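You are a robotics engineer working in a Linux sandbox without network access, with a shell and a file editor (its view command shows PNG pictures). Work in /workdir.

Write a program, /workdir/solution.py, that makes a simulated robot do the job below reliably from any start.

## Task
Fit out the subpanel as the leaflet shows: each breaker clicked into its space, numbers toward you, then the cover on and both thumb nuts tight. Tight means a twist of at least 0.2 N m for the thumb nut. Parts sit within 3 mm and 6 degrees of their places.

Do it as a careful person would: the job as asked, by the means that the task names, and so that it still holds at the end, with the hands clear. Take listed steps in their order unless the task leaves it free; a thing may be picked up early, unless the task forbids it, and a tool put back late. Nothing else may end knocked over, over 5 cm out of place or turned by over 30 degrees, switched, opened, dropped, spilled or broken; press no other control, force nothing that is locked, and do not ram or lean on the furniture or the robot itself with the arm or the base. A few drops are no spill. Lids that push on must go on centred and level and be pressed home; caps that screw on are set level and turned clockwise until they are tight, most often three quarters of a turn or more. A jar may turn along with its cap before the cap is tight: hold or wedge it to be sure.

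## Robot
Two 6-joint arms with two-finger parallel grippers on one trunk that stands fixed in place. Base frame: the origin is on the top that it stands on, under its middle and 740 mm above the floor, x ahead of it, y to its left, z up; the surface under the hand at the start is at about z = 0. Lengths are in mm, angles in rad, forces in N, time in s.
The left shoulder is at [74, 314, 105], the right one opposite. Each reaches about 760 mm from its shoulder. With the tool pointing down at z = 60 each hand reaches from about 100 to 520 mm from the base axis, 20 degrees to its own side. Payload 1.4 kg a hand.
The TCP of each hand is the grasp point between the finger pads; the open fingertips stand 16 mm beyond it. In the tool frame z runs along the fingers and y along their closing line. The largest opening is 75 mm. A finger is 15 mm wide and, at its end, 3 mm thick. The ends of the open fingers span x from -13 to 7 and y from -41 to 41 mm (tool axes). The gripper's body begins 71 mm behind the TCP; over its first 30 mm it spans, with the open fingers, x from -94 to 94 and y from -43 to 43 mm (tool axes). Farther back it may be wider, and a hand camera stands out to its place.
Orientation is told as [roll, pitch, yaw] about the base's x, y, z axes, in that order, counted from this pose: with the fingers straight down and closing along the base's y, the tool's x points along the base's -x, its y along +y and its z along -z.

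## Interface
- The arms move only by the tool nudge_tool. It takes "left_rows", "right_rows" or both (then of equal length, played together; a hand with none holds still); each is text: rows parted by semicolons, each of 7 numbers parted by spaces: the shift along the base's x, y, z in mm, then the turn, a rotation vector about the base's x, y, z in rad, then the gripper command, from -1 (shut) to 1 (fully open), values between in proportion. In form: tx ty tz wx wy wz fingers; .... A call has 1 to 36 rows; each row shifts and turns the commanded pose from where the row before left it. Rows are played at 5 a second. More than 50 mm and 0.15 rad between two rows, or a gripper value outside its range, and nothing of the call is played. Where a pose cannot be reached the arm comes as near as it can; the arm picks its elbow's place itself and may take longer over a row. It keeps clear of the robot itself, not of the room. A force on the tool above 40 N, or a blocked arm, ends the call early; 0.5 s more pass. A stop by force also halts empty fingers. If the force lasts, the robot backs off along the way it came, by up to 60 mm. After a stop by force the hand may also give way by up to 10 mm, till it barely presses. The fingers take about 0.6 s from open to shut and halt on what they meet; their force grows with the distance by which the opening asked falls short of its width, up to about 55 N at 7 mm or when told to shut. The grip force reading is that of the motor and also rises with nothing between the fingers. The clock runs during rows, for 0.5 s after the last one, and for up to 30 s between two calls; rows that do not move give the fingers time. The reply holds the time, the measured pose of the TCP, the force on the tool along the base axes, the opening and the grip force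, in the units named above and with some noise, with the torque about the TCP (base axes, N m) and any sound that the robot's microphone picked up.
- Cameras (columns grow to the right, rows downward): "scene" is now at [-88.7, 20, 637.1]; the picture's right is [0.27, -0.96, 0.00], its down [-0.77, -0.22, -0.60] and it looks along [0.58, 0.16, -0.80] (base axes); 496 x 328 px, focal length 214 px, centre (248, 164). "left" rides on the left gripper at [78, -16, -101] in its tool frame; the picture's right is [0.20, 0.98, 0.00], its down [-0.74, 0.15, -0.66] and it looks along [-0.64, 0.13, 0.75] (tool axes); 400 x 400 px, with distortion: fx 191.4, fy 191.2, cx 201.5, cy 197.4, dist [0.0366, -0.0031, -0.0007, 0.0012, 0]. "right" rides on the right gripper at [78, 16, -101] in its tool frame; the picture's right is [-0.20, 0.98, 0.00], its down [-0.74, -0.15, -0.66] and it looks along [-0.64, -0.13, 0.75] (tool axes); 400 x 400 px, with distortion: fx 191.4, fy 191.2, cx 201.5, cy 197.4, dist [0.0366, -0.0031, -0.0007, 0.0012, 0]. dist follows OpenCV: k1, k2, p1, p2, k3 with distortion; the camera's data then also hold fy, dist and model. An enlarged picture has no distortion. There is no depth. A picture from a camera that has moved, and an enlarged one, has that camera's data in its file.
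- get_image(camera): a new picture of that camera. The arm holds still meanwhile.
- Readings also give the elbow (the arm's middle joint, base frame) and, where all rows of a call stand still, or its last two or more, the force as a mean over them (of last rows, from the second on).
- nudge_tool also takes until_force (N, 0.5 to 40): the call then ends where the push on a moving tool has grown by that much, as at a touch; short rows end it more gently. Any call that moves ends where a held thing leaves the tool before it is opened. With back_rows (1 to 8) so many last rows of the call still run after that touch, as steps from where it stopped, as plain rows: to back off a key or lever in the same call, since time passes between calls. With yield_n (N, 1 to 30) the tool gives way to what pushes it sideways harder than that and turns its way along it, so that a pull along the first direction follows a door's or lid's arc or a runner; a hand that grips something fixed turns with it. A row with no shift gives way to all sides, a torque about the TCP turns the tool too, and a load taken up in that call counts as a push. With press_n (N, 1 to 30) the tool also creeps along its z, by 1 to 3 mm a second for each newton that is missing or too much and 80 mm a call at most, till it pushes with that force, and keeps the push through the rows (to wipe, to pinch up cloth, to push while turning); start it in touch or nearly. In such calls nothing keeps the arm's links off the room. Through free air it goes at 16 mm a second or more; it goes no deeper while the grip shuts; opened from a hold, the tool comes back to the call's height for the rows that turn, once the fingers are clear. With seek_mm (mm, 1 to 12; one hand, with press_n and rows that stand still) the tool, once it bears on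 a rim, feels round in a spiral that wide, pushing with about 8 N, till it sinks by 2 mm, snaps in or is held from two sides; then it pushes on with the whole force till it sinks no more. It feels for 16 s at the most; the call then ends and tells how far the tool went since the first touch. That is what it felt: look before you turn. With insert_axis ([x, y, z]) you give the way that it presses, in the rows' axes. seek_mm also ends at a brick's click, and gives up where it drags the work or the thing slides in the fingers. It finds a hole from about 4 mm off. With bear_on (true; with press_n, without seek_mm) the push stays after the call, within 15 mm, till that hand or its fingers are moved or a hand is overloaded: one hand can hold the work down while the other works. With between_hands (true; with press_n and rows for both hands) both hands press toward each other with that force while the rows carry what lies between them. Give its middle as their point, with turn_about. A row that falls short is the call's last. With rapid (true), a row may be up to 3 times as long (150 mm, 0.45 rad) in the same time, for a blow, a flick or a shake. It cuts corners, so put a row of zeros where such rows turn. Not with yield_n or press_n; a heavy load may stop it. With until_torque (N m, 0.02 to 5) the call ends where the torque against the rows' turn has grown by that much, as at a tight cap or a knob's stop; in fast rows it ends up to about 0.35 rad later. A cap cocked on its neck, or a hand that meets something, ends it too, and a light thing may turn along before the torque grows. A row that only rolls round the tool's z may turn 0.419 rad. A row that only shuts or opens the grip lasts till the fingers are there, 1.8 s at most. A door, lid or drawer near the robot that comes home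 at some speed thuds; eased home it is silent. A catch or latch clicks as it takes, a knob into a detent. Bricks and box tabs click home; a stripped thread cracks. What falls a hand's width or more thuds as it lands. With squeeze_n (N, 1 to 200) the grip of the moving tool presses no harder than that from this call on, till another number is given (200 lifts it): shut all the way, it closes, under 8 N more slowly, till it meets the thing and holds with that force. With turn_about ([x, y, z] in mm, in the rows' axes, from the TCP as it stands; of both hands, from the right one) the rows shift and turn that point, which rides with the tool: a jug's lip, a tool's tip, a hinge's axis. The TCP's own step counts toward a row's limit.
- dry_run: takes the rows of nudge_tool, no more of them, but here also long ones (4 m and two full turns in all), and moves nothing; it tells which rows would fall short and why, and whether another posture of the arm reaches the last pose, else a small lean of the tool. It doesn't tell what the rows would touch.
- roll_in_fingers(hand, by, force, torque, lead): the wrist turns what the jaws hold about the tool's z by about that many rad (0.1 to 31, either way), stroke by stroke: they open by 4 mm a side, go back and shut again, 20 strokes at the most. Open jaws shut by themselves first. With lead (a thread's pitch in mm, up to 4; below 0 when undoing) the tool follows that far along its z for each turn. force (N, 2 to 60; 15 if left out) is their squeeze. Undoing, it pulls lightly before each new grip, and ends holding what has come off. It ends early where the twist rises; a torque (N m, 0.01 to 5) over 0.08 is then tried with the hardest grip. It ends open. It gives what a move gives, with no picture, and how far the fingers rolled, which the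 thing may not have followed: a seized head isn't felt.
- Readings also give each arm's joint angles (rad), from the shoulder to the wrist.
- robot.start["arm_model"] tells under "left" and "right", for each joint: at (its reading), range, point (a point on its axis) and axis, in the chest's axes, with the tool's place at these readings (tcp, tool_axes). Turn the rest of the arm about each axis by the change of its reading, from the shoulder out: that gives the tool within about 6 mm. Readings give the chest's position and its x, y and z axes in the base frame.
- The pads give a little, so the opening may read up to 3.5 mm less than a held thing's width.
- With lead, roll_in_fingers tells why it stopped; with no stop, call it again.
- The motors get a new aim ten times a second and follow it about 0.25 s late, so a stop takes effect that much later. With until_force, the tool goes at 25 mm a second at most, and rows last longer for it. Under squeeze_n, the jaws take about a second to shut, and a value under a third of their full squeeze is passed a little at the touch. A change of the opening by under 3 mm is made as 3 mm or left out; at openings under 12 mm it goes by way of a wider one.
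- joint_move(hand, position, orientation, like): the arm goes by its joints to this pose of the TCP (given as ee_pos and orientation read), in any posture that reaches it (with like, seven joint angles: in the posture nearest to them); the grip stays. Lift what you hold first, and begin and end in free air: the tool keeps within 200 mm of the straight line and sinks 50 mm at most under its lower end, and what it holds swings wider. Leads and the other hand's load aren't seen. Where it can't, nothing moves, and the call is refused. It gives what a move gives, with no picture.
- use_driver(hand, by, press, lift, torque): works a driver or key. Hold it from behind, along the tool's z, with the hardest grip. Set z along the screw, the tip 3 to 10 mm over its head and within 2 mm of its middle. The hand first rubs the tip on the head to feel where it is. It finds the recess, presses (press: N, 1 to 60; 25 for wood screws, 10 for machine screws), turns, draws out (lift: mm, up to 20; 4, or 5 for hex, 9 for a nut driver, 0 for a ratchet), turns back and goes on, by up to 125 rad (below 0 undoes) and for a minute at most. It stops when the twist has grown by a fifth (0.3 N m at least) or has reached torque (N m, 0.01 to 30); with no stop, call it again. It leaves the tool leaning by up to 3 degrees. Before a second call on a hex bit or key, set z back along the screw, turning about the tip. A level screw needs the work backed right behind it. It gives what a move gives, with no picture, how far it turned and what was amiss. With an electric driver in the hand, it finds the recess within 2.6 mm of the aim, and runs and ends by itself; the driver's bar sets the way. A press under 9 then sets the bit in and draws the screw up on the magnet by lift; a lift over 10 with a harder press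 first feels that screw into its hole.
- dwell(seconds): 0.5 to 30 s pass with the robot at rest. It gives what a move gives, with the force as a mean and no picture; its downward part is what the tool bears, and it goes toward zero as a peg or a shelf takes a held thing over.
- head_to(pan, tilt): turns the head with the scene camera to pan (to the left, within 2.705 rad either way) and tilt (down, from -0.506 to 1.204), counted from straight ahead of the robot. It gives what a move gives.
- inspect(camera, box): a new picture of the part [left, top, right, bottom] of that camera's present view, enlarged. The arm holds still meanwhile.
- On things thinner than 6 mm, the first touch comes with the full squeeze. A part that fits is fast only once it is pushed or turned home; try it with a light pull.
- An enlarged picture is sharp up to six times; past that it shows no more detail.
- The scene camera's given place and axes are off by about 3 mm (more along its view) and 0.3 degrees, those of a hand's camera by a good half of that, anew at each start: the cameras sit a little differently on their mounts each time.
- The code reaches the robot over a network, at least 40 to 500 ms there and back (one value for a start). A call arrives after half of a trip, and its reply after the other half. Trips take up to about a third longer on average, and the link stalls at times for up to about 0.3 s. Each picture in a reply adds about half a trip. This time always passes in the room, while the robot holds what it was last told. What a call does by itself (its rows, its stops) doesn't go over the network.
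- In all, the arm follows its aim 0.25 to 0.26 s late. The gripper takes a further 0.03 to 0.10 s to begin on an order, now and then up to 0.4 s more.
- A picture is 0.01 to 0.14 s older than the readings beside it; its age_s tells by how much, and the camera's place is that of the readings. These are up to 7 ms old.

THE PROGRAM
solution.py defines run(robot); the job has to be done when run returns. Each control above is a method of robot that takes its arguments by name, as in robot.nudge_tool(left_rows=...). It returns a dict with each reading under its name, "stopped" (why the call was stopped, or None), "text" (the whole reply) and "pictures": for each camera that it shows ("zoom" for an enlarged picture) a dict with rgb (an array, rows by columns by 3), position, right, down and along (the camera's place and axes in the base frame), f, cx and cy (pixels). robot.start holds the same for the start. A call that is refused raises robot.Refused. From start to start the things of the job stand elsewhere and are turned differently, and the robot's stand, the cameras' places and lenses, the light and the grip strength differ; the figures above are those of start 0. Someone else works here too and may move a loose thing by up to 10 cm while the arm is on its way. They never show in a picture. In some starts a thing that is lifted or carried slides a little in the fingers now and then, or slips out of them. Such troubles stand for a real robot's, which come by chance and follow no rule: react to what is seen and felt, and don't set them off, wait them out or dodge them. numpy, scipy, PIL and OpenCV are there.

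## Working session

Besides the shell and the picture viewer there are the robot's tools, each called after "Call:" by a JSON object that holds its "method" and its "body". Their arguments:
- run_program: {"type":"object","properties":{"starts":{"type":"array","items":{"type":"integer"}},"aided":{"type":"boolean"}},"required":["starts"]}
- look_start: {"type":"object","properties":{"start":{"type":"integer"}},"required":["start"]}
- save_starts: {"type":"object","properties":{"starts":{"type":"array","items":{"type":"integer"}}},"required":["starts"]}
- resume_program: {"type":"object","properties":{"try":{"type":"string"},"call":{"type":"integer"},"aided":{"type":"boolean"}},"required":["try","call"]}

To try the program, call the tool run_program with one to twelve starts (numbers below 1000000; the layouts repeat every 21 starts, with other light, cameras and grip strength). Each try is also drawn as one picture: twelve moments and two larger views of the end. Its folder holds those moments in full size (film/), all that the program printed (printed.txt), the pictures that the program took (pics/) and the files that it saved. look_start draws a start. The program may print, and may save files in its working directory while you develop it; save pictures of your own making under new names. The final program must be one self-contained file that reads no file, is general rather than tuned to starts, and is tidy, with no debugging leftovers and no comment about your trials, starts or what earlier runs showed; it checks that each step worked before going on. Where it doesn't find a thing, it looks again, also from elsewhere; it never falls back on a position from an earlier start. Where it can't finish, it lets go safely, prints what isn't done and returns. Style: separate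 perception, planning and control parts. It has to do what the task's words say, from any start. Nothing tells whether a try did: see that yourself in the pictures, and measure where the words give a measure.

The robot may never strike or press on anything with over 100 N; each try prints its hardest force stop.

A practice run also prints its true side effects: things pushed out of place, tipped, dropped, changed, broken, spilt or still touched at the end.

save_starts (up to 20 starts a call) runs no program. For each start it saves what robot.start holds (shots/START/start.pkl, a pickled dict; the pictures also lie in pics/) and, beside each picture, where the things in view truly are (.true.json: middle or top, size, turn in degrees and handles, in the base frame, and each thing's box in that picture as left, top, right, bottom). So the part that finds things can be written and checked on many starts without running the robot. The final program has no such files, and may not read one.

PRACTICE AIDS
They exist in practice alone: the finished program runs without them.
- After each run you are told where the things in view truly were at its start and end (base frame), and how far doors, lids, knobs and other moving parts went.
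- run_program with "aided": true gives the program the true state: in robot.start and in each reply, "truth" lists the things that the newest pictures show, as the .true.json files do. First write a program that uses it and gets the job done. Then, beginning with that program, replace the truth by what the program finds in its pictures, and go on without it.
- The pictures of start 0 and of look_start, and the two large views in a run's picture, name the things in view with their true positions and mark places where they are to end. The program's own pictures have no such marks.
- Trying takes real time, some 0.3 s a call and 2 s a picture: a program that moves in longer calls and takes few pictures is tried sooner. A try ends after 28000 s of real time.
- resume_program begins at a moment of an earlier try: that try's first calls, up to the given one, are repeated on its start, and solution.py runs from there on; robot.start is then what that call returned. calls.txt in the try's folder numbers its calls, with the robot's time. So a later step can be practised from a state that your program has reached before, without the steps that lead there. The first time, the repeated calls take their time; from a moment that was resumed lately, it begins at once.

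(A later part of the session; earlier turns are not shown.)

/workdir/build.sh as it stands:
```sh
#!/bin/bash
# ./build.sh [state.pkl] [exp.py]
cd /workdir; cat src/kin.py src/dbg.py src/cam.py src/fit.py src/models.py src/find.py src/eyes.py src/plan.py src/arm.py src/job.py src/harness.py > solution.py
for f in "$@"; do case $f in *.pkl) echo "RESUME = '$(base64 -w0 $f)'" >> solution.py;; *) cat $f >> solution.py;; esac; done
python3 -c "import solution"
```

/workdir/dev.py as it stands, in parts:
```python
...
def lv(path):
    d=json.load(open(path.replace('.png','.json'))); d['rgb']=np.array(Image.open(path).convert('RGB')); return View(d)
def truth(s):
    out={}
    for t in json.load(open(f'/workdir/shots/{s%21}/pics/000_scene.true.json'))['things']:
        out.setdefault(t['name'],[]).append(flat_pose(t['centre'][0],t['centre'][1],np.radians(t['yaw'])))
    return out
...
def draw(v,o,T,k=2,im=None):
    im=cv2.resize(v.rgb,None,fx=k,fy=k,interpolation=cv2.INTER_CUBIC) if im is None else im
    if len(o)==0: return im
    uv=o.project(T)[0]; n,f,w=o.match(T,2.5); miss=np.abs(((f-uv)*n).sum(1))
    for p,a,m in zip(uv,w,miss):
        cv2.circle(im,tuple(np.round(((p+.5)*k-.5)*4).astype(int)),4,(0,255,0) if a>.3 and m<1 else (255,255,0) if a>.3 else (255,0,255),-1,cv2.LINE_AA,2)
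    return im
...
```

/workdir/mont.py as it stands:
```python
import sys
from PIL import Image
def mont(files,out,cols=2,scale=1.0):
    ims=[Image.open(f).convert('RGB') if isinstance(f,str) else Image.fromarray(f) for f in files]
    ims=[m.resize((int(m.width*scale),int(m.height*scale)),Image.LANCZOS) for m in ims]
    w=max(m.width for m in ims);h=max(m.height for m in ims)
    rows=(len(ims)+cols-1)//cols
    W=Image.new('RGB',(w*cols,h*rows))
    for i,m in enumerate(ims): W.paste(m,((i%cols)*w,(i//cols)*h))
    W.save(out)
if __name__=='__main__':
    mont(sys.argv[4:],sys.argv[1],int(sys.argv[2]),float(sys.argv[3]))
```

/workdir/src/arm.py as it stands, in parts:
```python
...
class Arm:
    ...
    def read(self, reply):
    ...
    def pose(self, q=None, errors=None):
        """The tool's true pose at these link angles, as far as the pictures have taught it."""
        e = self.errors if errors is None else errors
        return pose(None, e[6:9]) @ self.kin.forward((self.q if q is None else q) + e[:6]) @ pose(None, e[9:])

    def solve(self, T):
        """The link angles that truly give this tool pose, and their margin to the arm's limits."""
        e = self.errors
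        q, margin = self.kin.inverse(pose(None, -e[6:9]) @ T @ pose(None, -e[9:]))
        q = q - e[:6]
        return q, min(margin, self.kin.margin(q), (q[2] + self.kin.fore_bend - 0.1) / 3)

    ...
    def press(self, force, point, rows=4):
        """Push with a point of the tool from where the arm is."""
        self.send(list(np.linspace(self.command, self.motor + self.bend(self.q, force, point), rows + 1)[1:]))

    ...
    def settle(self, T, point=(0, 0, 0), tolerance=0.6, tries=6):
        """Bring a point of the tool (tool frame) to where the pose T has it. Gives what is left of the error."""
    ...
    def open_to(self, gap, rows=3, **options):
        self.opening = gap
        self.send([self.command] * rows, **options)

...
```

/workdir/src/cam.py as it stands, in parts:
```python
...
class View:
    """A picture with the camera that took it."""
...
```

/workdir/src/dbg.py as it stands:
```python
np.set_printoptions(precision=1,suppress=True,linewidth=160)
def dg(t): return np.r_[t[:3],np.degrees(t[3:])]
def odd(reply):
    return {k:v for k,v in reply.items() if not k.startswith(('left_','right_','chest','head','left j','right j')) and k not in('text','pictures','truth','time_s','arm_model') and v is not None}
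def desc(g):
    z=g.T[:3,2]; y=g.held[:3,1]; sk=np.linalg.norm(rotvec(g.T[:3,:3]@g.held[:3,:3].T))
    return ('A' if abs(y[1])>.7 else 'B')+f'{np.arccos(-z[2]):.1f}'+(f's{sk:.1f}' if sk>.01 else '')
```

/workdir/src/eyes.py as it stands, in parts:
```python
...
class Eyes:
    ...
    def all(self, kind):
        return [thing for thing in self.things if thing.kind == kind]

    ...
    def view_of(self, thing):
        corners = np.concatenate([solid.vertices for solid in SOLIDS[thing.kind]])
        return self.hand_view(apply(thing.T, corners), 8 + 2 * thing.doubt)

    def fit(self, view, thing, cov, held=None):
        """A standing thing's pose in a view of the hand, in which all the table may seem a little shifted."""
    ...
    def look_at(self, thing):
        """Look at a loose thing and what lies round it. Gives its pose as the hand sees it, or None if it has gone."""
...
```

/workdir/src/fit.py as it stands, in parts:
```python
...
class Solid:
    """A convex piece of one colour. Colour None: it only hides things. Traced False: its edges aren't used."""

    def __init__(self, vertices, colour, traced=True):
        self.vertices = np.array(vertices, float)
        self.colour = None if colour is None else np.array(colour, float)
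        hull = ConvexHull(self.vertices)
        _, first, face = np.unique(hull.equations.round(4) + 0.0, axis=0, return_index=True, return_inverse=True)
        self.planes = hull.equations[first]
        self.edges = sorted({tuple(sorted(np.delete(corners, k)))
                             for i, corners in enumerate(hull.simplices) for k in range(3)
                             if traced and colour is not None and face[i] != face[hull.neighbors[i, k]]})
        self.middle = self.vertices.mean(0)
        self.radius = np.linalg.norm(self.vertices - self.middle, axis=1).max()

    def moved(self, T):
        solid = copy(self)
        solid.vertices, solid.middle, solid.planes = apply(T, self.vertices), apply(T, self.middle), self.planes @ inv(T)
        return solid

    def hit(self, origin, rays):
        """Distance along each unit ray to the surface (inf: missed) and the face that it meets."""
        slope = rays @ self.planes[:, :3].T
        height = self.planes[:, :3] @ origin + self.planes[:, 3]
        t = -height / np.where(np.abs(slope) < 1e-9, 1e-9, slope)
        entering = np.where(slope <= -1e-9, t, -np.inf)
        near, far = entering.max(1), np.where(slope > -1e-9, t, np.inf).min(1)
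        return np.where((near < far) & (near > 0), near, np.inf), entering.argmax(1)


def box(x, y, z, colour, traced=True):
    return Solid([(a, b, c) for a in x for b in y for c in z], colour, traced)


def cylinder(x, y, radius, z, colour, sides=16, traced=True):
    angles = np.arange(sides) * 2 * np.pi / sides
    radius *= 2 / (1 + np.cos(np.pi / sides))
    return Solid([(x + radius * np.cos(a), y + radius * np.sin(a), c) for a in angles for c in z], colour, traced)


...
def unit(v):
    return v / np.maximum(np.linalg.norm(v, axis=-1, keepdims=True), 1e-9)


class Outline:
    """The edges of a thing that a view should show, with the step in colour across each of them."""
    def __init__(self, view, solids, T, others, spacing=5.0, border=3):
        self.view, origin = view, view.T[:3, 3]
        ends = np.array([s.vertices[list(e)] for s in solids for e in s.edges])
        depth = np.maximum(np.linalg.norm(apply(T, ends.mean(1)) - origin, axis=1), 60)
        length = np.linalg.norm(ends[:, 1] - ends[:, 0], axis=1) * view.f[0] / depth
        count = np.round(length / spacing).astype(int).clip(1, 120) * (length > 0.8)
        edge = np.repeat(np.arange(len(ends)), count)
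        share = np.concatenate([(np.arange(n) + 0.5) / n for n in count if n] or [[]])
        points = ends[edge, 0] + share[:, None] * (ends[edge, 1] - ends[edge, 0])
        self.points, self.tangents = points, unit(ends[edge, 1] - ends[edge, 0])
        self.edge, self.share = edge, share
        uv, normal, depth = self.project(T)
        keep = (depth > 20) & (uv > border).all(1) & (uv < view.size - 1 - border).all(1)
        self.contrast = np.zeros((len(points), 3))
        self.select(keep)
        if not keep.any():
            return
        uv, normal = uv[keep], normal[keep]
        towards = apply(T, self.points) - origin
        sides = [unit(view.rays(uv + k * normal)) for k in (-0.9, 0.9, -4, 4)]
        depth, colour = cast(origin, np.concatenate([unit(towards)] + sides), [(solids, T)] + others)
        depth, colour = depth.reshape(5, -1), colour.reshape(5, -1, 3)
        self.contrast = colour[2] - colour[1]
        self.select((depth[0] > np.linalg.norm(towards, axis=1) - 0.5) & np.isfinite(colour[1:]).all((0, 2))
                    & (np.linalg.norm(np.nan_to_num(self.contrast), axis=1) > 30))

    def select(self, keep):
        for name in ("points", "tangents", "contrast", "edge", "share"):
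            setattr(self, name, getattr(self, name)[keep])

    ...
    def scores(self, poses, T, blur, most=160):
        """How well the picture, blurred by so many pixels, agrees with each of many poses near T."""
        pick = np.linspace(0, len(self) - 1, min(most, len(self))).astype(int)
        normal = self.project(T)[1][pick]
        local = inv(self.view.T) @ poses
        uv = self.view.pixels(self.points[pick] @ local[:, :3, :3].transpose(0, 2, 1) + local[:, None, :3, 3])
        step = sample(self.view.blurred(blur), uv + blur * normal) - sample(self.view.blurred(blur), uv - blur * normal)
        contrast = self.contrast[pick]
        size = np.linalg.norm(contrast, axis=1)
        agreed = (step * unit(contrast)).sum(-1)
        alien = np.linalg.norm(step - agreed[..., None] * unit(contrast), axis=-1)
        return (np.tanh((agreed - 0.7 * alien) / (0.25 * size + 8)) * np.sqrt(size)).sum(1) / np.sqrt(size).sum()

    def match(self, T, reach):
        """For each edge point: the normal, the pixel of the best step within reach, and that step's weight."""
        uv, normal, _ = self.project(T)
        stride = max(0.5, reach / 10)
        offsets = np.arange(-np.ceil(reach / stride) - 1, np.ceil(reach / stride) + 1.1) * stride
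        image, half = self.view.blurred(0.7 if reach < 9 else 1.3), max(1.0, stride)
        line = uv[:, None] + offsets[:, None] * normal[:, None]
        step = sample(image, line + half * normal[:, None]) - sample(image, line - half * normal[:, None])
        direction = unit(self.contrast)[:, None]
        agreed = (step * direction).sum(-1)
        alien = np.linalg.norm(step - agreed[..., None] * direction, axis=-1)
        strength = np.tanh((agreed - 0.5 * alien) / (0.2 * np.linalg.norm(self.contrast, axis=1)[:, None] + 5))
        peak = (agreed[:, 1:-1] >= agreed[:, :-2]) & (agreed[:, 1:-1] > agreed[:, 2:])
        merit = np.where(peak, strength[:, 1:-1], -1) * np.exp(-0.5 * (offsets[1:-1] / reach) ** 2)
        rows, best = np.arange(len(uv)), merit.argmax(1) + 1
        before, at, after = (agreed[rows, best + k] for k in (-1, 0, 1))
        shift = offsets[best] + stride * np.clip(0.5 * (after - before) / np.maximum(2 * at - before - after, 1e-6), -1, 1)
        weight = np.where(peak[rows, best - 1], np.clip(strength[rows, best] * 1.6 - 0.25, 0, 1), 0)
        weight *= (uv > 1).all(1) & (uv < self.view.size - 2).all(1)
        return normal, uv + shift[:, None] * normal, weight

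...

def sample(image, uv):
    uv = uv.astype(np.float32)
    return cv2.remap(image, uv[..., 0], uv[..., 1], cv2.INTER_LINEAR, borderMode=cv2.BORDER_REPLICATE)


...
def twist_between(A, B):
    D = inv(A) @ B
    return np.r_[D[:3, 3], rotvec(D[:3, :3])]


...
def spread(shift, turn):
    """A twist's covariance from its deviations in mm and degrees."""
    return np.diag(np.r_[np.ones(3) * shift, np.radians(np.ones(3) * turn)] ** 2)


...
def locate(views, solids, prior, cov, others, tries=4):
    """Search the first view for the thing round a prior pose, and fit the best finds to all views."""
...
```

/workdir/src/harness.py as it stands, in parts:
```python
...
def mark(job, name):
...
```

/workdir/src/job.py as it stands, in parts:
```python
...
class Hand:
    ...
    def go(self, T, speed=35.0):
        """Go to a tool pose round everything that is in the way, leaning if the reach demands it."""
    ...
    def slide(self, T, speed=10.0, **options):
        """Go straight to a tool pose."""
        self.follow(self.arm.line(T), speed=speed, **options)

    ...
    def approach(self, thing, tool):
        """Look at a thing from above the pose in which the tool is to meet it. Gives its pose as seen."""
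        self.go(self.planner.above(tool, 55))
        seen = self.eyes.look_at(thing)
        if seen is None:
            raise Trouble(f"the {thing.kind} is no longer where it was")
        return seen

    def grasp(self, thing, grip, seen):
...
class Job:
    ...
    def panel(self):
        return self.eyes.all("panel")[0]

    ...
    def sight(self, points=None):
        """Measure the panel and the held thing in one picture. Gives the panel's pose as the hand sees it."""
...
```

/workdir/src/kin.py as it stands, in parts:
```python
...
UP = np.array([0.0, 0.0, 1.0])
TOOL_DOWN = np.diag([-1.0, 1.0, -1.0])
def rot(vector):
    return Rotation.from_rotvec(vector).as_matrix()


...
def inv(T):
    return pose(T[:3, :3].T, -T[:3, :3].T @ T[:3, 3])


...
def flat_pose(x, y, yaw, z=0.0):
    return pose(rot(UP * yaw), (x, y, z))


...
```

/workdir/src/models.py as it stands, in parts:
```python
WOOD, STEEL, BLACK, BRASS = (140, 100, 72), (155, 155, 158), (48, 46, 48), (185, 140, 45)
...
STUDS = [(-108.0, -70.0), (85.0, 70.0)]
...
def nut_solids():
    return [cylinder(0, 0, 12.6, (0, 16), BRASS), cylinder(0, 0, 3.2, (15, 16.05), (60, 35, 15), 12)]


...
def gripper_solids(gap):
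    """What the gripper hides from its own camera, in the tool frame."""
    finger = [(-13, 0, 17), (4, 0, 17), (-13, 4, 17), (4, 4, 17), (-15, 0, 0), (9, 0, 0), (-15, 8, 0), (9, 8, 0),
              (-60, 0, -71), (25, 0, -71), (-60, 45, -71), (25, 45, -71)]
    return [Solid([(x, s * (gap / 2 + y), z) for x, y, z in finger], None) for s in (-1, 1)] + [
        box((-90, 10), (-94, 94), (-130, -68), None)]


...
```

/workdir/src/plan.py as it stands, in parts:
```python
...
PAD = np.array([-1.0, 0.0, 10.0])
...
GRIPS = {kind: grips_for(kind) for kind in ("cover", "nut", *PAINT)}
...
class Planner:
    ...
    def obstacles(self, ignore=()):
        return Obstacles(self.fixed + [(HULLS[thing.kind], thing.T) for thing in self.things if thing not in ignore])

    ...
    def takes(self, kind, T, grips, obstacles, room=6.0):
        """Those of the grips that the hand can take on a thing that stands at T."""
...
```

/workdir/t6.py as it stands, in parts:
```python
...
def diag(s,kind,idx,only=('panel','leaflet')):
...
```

```bash
cd /workdir
sed -i "s/ and k not in('text','pictures','truth','time_s','arm_model')/ and k not in('text','pictures','truth','time_s','arm_model','stops so far') and not k.startswith('stopped in')/" src/dbg.py
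cat > exp.py <<'E'
def EXPERIMENT(job):
    hand, arm, eyes, planner = job.hand, job.arm, job.eyes, job.planner
    nut = min(eyes.all("nut"), key=lambda t: np.linalg.norm(t.T[:3,3]-arm.kin.base))
    for _ in range(2):
        grip = next(planner.takes("nut", nut.T, GRIPS["nut"], planner.obstacles([nut])))
        print(desc(grip), arm.solve(nut.T@grip.T)[0])
        if _ == 0:
            arm.open_to(grip.opening,1)
            seen = hand.approach(nut, nut.T@grip.T)
            seen = eyes.look_at(nut)
    hand.grasp(nut, grip, seen)
    print('held', hand.held[:3,3], 'gap', arm.gap)
    mark(job,'nut_in_hand')
    x,y = STUDS[0]
    def goal(P, z, turn): return P @ flat_pose(x,y,turn,z)
    turns = np.arange(24)*np.pi/12
    score = [min(arm.solve(goal(job.panel.T,z,t)@inv(hand.held))[1] for z in (77,100)) for t in turns]
    print(np.round(score,2).tolist())
    turn = turns[int(np.argmax(score))]
    hand.go(goal(job.panel.T,112,turn)@inv(hand.held))
    seen = job.sight()
    for _ in range(2):
        arm.settle(goal(seen,97,turn)@inv(hand.held), hand.held[:3,3], tolerance=0.6)
        seen = job.sight([(x+a,y+b,c) for a in (-50,50) for b in (-50,50) for c in (77,110)])
        print('aligned', dg(twist_between(goal(seen,97,turn), arm.pose()@hand.held)), arm.q)
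    mark(job,'nut_aligned')
    hand.slide(goal(seen,84,turn)@inv(hand.held), speed=4)
    print('down', dg(twist_between(goal(seen,77,turn), arm.pose()@hand.held)), arm.force)
    arm.press(-7*UP, PAD)
    print('pressed', dg(twist_between(goal(seen,77,turn), arm.pose()@hand.held)), arm.force)
    eyes.view_of(nut)
    arm.press(-3*UP, PAD)
    mark(job,'nut_down')
    for k in range(3):
        r = eyes.robot.roll_in_fingers(hand=arm.side, by=3.0, lead=1.0, torque=0.3)
        print(r['text'][:900]); arm.read(r)
        print('rolled', dg(twist_between(goal(seen,77,turn), arm.pose()@hand.held)), arm.force, arm.q)
        eyes.view_of(nut)
E
./build.sh runs/014_start0/state_step9_353.pkl exp.py
```

```text
(no output)
```

Call:
{"method": "resume_program", "body": {"try": "014_start0", "call": 353}}

```text
start 0: the program ran to its end; ended at 637 s after 32 calls; force stops 0; side effects: sub nut is still touched; picture: runs/015_start0/film.png
truly, at the start (base frame, mm): kitchen subpanel middle [411.0, 128.0, 45.0], turned -140.0 degrees; panel cover middle [769.0, 305.0, 11.0], turned -136.0 degrees; green double breaker middle [140.0, -14.0, 36.0], turned -157.0 degrees; red breaker middle [570.0, 318.0, 36.0], turned -173.0 degrees; blue breaker middle [118.0, -198.0, 36.0], turned -153.0 degrees; white breaker middle [466.0, 418.0, 36.0], turned -154.0 degrees; red breaker middle [243.0, 4.0, 36.0], turned -139.0 degrees; yellow breaker middle [668.0, 547.0, 36.0], turned -106.0 degrees; blue breaker middle [568.0, 510.0, 36.0], turned -159.0 degrees; thumb nut middle [274.0, -66.0, 8.0], turned -143.0 degrees; thumb nut middle [167.0, -100.0, 8.0], turned -165.0 degrees; subpanel leaflet middle [551.0, -157.0, 133.0], turned -123.0 degrees
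truly, at the end (base frame, mm): kitchen subpanel middle [414.0, 127.0, 45.0], turned -141.0 degrees; panel cover middle [415.0, 127.0, 85.0], turned -141.0 degrees; green double breaker middle [473.0, 176.0, 62.0], turned -141.0 degrees; red breaker middle [385.0, 103.0, 62.0], turned -141.0 degrees; blue breaker middle [424.0, 135.0, 62.0], turned -141.0 degrees; white breaker middle [404.0, 119.0, 62.0], turned -140.0 degrees; red breaker middle [444.0, 151.0, 62.0], turned -140.0 degrees; yellow breaker middle [365.0, 87.0, 62.0], turned -140.0 degrees; blue breaker middle [346.0, 71.0, 62.0], turned -141.0 degrees; thumb nut middle [274.0, -66.0, 8.0], turned -143.0 degrees; thumb nut middle [453.0, 250.0, 91.0], turned -85.0 degrees; subpanel leaflet middle [551.0, -157.0, 133.0], turned -123.0 degrees
.1]
chest axes: [[1.0, 0.0, 0.0001], [0.0, 1.0, 0.0], [-0.0001, 0.0, 1.0]]
head pan, tilt: [-0.449, 0.949]
stops so far: 1
fingers rolled: 1.588
strokes: 2
stopped: the grip shut on nothin
   REPLY {'stopped': 'the grip shut on nothing', 'fingers rolled': 1.588, 'strokes': 2}
rolled [   7.3   -2.6   -3.3   -6.6   -2.  -107.2] [-0.5  0.2  3.8] [ 0.2  0.4  1.5  1.3  1.6 -2.1]
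time_s: 634.8
left_ee_pos: [452.0, 252.9, 90.0]
left_orientation: [-0.019, 0.016, -2.314]
left_contact_force: [-4.6, 1.4, 0.6]
left_mean force: [-1.95, 1.35, 1.6]
left_torque: [0.19, 0.14, -0.25]
left_finger_gap: 37.5
left_grasp_force: 17.1
left_joint angles: [0.227, 0.394, 0.0, 1.492, 1.264, 1.595, -2.087]
left_elbow: [178.1, 273.0, 348.9]
right_ee_pos: [305.3, -294.6, 127.3]
right_orientation: [0.012, 0.002, -0.002]
right_contact_force: [-0.3, -0.4, -0.3]
right_mean force: [-0.01, -0.12, -0.2]
right_torque: [0.03, 0.02, 0.0]
right_finger_gap: 75.0
right_grasp_force: 0.0
right_joint angles: [0.012, 0.066, 0.0, 1.747, 1.328, 1.559, 0.014]
right_elbow: [98.0, -300.1, 368.0]
chest position: [-0.1, 0.1, 105.1]
chest axes: [[1.0, 0.0, 0.0], [0.0, 1.0, 0.0], [0.0, 0.0, 1.0]]
head pan, tilt: [-0.449, 0.949]
stops so far: 1
fingers rolled: 0.0
strokes: 0
stopped: the jaws are shut, and hold not
   REPLY {'stopped': 'the jaws are shut, and hold nothing', 'fingers rolled': 0.0, 'strokes': 0}
rolled [   6.8   -1.9   -3.    -6.7   -2.5 -108.9] [-4.6  1.4  0.6] [ 0.2  0.4  1.5  1.3  1.6 -2.1]
time_s: 636.4
left_ee_pos: [452.1, 252.8, 90.4]
left_orientation: [-0.033, 0.022, -2.315]
left_contact_force: [-5.5, 2.4, 0.0]
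left_torque: [0.2, 0.05, -0.26]
left_finger_gap: 37.2
left_grasp_force: 18.9
left_joint angles: [0.232, 0.403, 0.0, 1.48, 1.276, 1.607, -2.082]
left_elbow: [179.9, 272.0, 347.9]
right_ee_pos: [305.3, -294.6, 127.3]
right_orientation: [0.012, 0.002, -0.002]
right_contact_force: [-0.6, -0.1, 0.4]
right_torque: [-0.02, 0.0, 0.02]
right_finger_gap: 75.0
right_grasp_force: 0.0
right_joint angles: [0.012, 0.066, 0.0, 1.747, 1.328, 1.559, 0.014]
right_elbow: [98.0, -300.1, 368.0]
chest position: [-0.1, 0.1, 105.1]
chest axes: [[1.0, 0.0, 0.0], [0.0, 1.0, 0.0], [0.0, 0.0, 1.0]]
head pan, tilt: [-0.449, 0.949]
stops so far: 1
fingers rolled: 0.0
strokes: 0
stopped: the jaws are shut, and hold nothing
   REPLY {'stopped': 'the jaws are shut, and hold nothing', 'fingers rolled': 0.0, 'strokes': 0}
rolled [   6.7   -2.    -2.6   -6.5   -3.5 -109. ] [-5.5  2.4  0. ] [ 0.2  0.4  1.5  1.3  1.6 -2.1]
```

```bash
cd /workdir; grep -v "^right_\|^chest\|^head\|elbow" runs/015_start0/printed.txt | head -48 | cut -c1-200; ls runs/015_start0 runs/015_start0/pics | grep -v json; tail -12 runs/015_start0/calls.txt
```

```text
   REPLY {'taken': ''}
   REPLY {'taken': ''}
A0.1 [ 1.3  0.6  1.4  1.2  1.5 -2. ]
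look nut 0.59 183 True [-3.7  2.3  5.  -0.3  0.2 -0.4]
look nut 0.58 183 True [-0.  -0.   5.  -0.2  0.3  0. ]
A0.1 [ 1.4  0.6  1.5  1.2  1.5 -2. ]
grasp nut [-0.  -0.2  0.7  0.   0.  -0.1] [-2.1  5.2 -1.3]
lifted 24.6 [ 0.1  1.  -3.8] lag [  1.9 -20.5 -30.3  17.5  -6.8   7.7]
in hand 0.21 136 [-1.8 -0.9  1.8  0.  -0.9  0.5]
in hand 0.32 144 [-10.3  -2.4  -9.9  -4.8   0.3   0. ]
held [-0.2  0.  19.2] gap 24.6
[0.06, 0.05, 0.05, 0.04, 0.03, -0.03, -0.3, -0.57, -0.85, -1.09, -0.82, -0.54, -0.26, 0.01, 0.04, 0.05, 0.05, 0.06, 0.06, 0.06, 0.06, 0.06, 0.06, 0.06]
panel 0.67 407 [-0.8  1.5 -2.7 -0.2  0.3  0. ]
in hand 0.4 33 [ 0.2  0.5 -0.4  0.1  0.1  0. ]
panel 0.61 364 [-1.4  1.6 -2.4 -0.3  0.4  0.1]
in hand 0.36 46 [ 0.1 -0.1 -0.  -0.   0.2 -0. ]
aligned [ 0.1 -0.  -0.8  0.1  0.1 -0. ] [ 0.1  0.7  1.   1.5  1.6 -0.3]
panel 0.64 355 [-0.8  0.9 -2.3 -0.3  0.3 -0.1]
in hand 0.35 46 [ 0.   0.   0.1  0.   0.2 -0. ]
aligned [ 0.1 -0.1 -0.6  0.1  0.4  0.1] [ 0.1  0.7  1.   1.5  1.6 -0.3]
down [-1.5 -0.4  9.8 -0.1  0.6  0.1] [0.7 0.1 2. ]
pressed [-1.4  0.5  4.1  0.2  0.2  0.1] [-3.   1.3  2.2]
time_s: 633.4
left_ee_pos: [451.8, 253.9, 89.7]
left_orientation: [-0.012, 0.012, -2.283]
left_contact_force: [-0.5, 0.2, 3.8]
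left_mean force: [-0.01, 0.31, 3.56]
left_torque: [0.13, 0.11, -0.1]
left_finger_gap: 38.1
left_grasp_force: 13.3
left_joint angles: [0.223, 0.394, 0.0, 1.494, 1.26, 1.587, -2.059]
stops so far: 1
fingers rolled: 1.588
strokes: 2
stopped: the grip shut on nothin
   REPLY {'stopped': 'the grip shut on nothing', 'fingers rolled': 1.588, 'strokes': 2}
rolled [   7.3   -2.6   -3.3   -6.6   -2.  -107.2] [-0.5  0.2  3.8] [ 0.2  0.4  1.5  1.3  1.6 -2.1]
time_s: 634.8
left_ee_pos: [452.0, 252.9, 90.0]
left_orientation: [-0.019, 0.016, -2.314]
left_contact_force: [-4.6, 1.4, 0.6]
left_mean force: [-1.95, 1.35, 1.6]
left_torque: [0.19, 0.14, -0.25]
left_finger_gap: 37.5
left_grasp_force: 17.1
left_joint angles: [0.227, 0.394, 0.0, 1.492, 1.264, 1.595, -2.087]
stops so far: 1
fingers rolled: 0.0
runs/015_start0:
calls.txt
film
film.png
pics
printed.txt
solution.py
state_nut_aligned_375.pkl
state_nut_down_379.pkl
state_nut_in_hand_368.pkl

runs/015_start0/pics:
398_left.png
403_zoom.png
404_left.png
405_zoom.png
406_left.png
414_zoom.png
416_left.png
420_zoom.png
421_zoom.png
425_zoom.png
429_zoom.png
431_zoom.png
433_zoom.png
374 568.3 s inspect
375 569.5 s inspect
376 572.6 s nudge_tool
377 574.0 s nudge_tool
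378 574.1 s inspect
379 575.7 s nudge_tool
380 633.4 s roll_in_fingers
381 633.5 s inspect
382 634.8 s roll_in_fingers
383 634.9 s inspect
384 636.4 s roll_in_fingers
385 636.5 s inspect
```

```bash
cd /workdir/runs/015_start0/pics && python3 /workdir/mont.py /tmp/m.png 4 1 403_zoom.png 414_zoom.png 416_left.png 420_zoom.png 425_zoom.png 429_zoom.png 433_zoom.png 404_left.png; python3 -c "
from PIL import Image; print(Image.open('/tmp/m.png').size)"
```

```text
(1600, 800)
```

View /tmp/m.png

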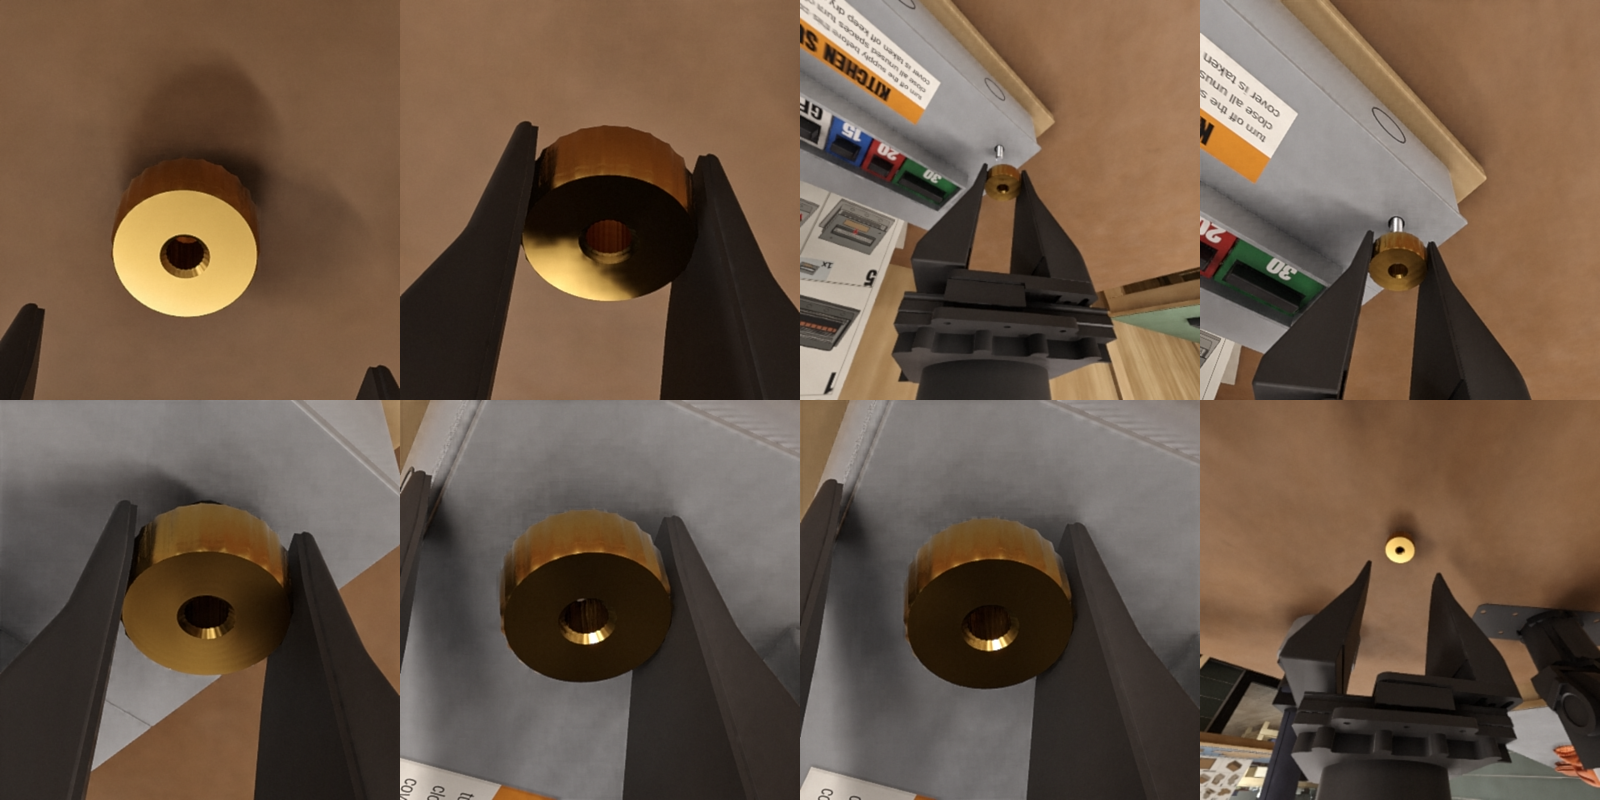

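```bash
cd /workdir
python3 - <<'E'
p='src/fit.py'; s=open(p).read()
s=s.replace('''    """A convex piece of one colour. Colour None: it only hides things. Traced False: its edges aren't used."""

    def __init__(self, vertices, colour, traced=True):
        self.vertices = np.array(vertices, float)
''','''    """A convex piece of one colour. Colour None: it only hides things. Traced False: its edges aren't used.
    Shiny: it may look lighter or darker than what is beside it."""

    def __init__(self, vertices, colour, traced=True, shiny=False):
        self.vertices, self.shiny = np.array(vertices, float), shiny
''')
s=s.replace('''def cylinder(x, y, radius, z, colour, sides=16, traced=True):''','''def cylinder(x, y, radius, z, colour, sides=16, shiny=False):''')
s=s.replace('''for a in angles for c in z], colour, traced)''','''for a in angles for c in z], colour, shiny=shiny)''')
s=s.replace('''        self.edge, self.share = edge, share
''','''        self.edge, self.shiny = edge, np.array([s.shiny for s in solids for _ in s.edges])[edge]
''')
s=s.replace('''("points", "tangents", "contrast", "edge", "share")''','''("points", "tangents", "contrast", "edge", "shiny")''')
s=s.replace('''        contrast = self.contrast[pick]
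        size = np.linalg.norm(contrast, axis=1)
        agreed = (step * unit(contrast)).sum(-1)
        alien = np.linalg.norm(step - agreed[..., None] * unit(contrast), axis=-1)
''','''        size = np.linalg.norm(self.contrast[pick], axis=1)
        agreed, alien = compare(step, self.contrast[pick], self.shiny[pick])
''')
s=s.replace('''        direction = unit(self.contrast)[:, None]
        agreed = (step * direction).sum(-1)
        alien = np.linalg.norm(step - agreed[..., None] * direction, axis=-1)
''','''        agreed, alien = compare(step, self.contrast[:, None], self.shiny[:, None])
''')
s=s.replace('''def sample(image, uv):''','''def compare(step, contrast, shiny):
    """The parts of steps in colour that do and don't agree with the expected ones."""
    direction = np.where(shiny[..., None], unit(step), unit(contrast))
    agreed = (step * direction).sum(-1)
    return agreed, np.linalg.norm(step - agreed[..., None] * direction, axis=-1)


def sample(image, uv):''')
open(p,'w').write(s)
E
cat > t9.py <<'E'
from dev import *
import zlib
d='runs/015_start0/pics/'
def nut(r,h,hole,shiny): return [cylinder(0,0,r,(0,h),BRASS,24,shiny), cylinder(0,0,hole,(h-1,h+.05),(60,35,15),16,shiny)]
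ims=[]
for name,gap,guess in [('414_zoom',24.6,(0,0,19.2)),('420_zoom',24.6,(0,0,19.2)),('425_zoom',24.6,(0,0,19.2)),('429_zoom',38,(0,6,13)),('403_zoom',47,(0,0,74)),('405_zoom',47,(0,0,74))]:
    v=lv(d+name+'.png')
    import pickle
    st=pickle.load(open('shots/0/start.pkl','rb'))
    lens=View(st['pictures']['left'])
    turn = Rotation.from_euler("xyz", st["left_orientation"]).as_matrix()
    cam=inv(pose(turn@TOOL_DOWN,st['left_ee_pos']))@lens.T
    # zoom view has own axes? 
    v.T=cam.copy()
    prior=pose(np.diag([-1.,1,-1])@rot([0,0.08,0]),guess)
    for shiny in (False,True):
        S=nut(12.5,16,4.2,shiny)
        oth=[(gripper_solids(gap),np.eye(4)),([box((-900,900),(-900,900),(100,120),WOOD,False)],np.eye(4))]
        f=locate([v],S,prior,spread(3,2),lambda _:oth)
        print(name,shiny,round(f.support,2),f.count,f.T[:3,3].round(2),np.degrees(f.T[:2,2]))
    ims.append(draw(v,Outline(v,S,f.T,oth),f.T,1))
Image.fromarray(np.concatenate([np.concatenate(ims[:3],1),np.concatenate(ims[3:],1)])).save('/tmp/m.png')
E
python3 t9.py
```

```text
414_zoom False 0.28 106 [-0.1  0.5 19.1] [-4.7 -0.8]
414_zoom True 0.51 108 [-1.4  0.6 20.4] [-3.6 -0.2]
420_zoom False 0.56 35 [ 0.8  0.4 17.8] [-4.2  0. ]
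420_zoom True 0.79 35 [ 0.1  0.4 18.6] [-4.   0.4]
425_zoom False 0.25 123 [-5.5  2.1 23.6] [-5.1 -1.3]
425_zoom True 0.61 110 [-2.4  0.7 21.6] [-2.6 -0.3]
429_zoom False 0.11 142 [-3.2  9.7  7.8] [-4.   0.1]
429_zoom True 0.56 154 [ 0.3  7.1 11.4] [-1.2  1. ]
403_zoom False 0.56 163 [ 2.4 -1.9 67.9] [-3.4 -1.1]
403_zoom True 0.69 164 [ 2.5 -2.  67.8] [-3.6 -1. ]
405_zoom False 0.56 163 [ 2.5 -1.9 67.7] [-3.4 -1.2]
405_zoom True 0.68 162 [ 2.3 -1.9 68. ] [-3.2 -0.9]
```

View /tmp/m.png

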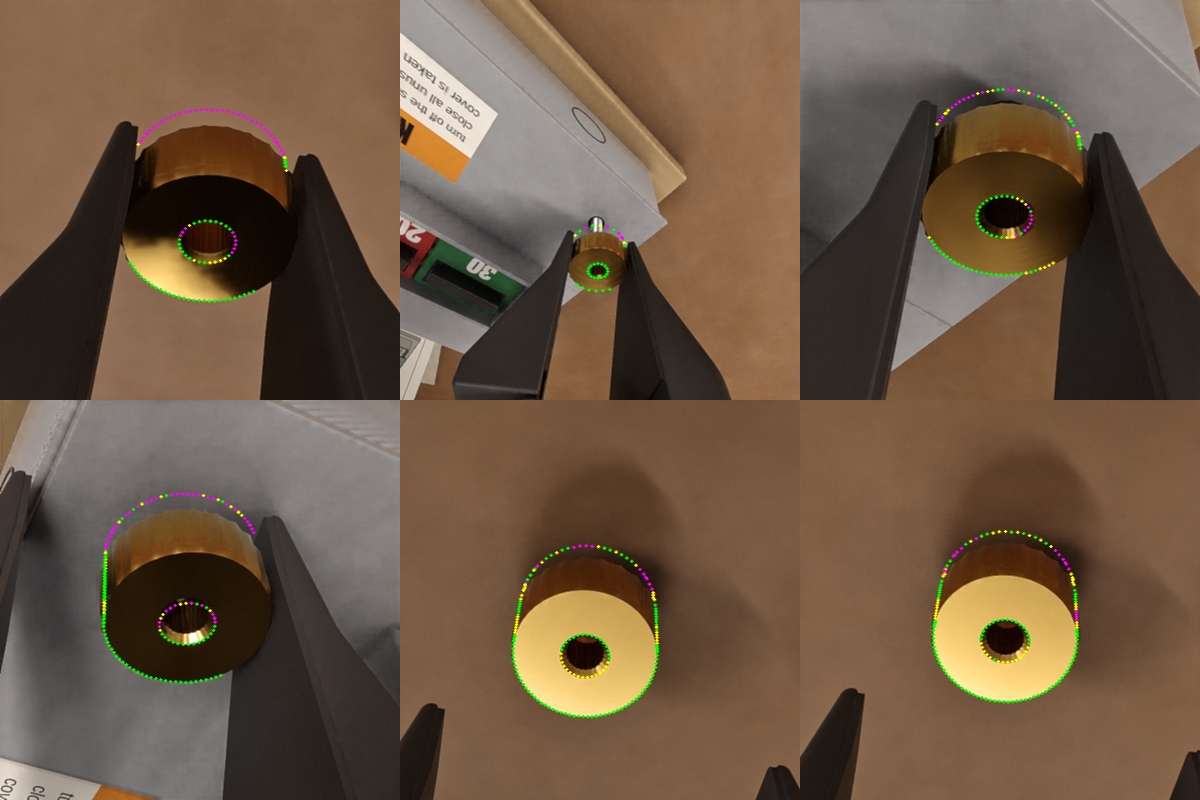

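```bash
cd /workdir && cat > t9.py <<'E'
from dev import *
d='runs/015_start0/pics/'
def nut(r,lo,hole): return [cylinder(0,0,r,(lo,16),BRASS,24,True), cylinder(0,0,hole,(15,16.05),(60,35,15),16,True)]
st=pickle.load(open('shots/0/start.pkl','rb'))
lens=View(st['pictures']['left'])
turn = Rotation.from_euler("xyz", st["left_orientation"]).as_matrix()
cam=inv(pose(turn@TOOL_DOWN,st['left_ee_pos']))@lens.T
F=pose(TOOL_DOWN)
sets=[('414_zoom',24.6,(0,0,19.2)),('425_zoom',24.6,(0,0,19.2)),('429_zoom',38,(0,6,13)),('403_zoom',47,(0,0,70)),('405_zoom',47,(0,0,70))]
for lo,hole in [(3,4.2),(4,4.2),(4.5,4.2),(5,4.2),(5.5,4.2),(6,4.2),(5,4.0),(5,4.4)]:
  out=[];ims=[]
  for name,gap,guess in sets:
    v=lv(d+name+'.png'); v.T=F@cam
    prior=F@pose(TOOL_DOWN@rot([0,0.08 if gap<30 else 0.05,0]),guess)
    S=nut(12.5,lo,hole)
    oth=[(gripper_solids(gap),F),([box((-900,900),(-900,900),(100,120),WOOD,False)],F)]
    f=locate([v],S,prior,spread(3,2),lambda _:oth)
    out.append((round(f.support,2),(inv(F)@f.T)[:3,3].round(1).tolist()))
    ims.append(draw(v,Outline(v,S,f.T,oth),f.T,1))
  print(lo,hole,out)
  if (lo,hole)==(5,4.2): Image.fromarray(np.concatenate(ims[:4],1)).save('/tmp/m.png')
E
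python3 t9.py
```

```text
3 4.2 [(0.61, [-2.5, 0.9, 21.5]), (0.67, [-2.1, 0.9, 21.2]), (0.6, [-0.2, 6.9, 11.5]), (0.78, [2.5, -1.9, 67.9]), (0.77, [2.4, -1.9, 68.0])]
4 4.2 [(0.7, [-1.4, 0.7, 20.4]), (0.76, [-1.0, 0.7, 20.1]), (0.65, [-0.8, 7.0, 12.1]), (0.82, [2.4, -1.9, 68.1]), (0.81, [2.2, -1.9, 68.2])]
4.5 4.2 [(0.73, [-0.2, 0.5, 19.1]), (0.8, [-0.1, 0.5, 19.1]), (0.69, [-0.3, 7.0, 11.6]), (0.85, [2.6, -1.9, 67.8]), (0.84, [2.6, -1.9, 67.8])]
5 4.2 [(0.75, [1.2, 0.3, 17.7]), (0.81, [1.1, 0.3, 17.9]), (0.71, [0.4, 6.9, 10.9]), (0.85, [3.1, -2.0, 67.2]), (0.84, [3.1, -2.0, 67.1])]
5.5 4.2 [(0.73, [2.6, 0.1, 16.1]), (0.78, [2.6, 0.1, 16.2]), (0.68, [1.6, 6.7, 9.9]), (0.84, [3.6, -2.1, 66.5]), (0.82, [3.8, -2.1, 66.2])]
6 4.2 [(0.67, [3.8, -0.2, 14.9]), (0.73, [4.1, -0.1, 14.7]), (0.65, [3.2, 6.0, 8.2]), (0.78, [3.2, -2.1, 67.0]), (0.79, [4.0, -2.2, 65.9])]
5 4.0 [(0.68, [1.1, 0.3, 17.8]), (0.68, [1.1, 0.4, 17.9]), (0.66, [0.4, 6.8, 11.0]), (0.74, [3.1, -2.0, 67.2]), (0.73, [3.1, -2.0, 67.1])]
5 4.4 [(0.76, [1.1, 0.3, 17.8]), (0.9, [1.1, 0.4, 17.9]), (0.75, [0.4, 6.8, 11.0]), (0.91, [3.0, -2.0, 67.3]), (0.89, [3.1, -2.0, 67.1])]
```

```bash
cd /workdir && python3 - <<'E'
p='src/models.py'; s=open(p).read()
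s=s.replace('''    return [cylinder(0, 0, 12.6, (0, 16), BRASS), cylinder(0, 0, 3.2, (15, 16.05), (60, 35, 15), 12)]''','''    return [cylinder(0, 0, 12.5, (4.8, 16), BRASS, 24, True), cylinder(0, 0, 4.4, (15, 16.05), (60, 35, 15), 16, True)]''')
open(p,'w').write(s)
E
ls runs/014_start0/pics | grep png | tail -7; ls runs/014_start2/pics | grep png | tail -4; cd runs; python3 ../mont.py /tmp/m.png 4 1 $(ls 014_start0/pics/*png | tail -4 | head -3) $(ls 014_start2/pics/*png | tail -2 | head -1)
```

```text
377_left.png
378_left.png
386_left.png
388_left.png
390_left.png
392_left.png
396_left.png
501_left.png
509_left.png
511_left.png
514_left.png
```

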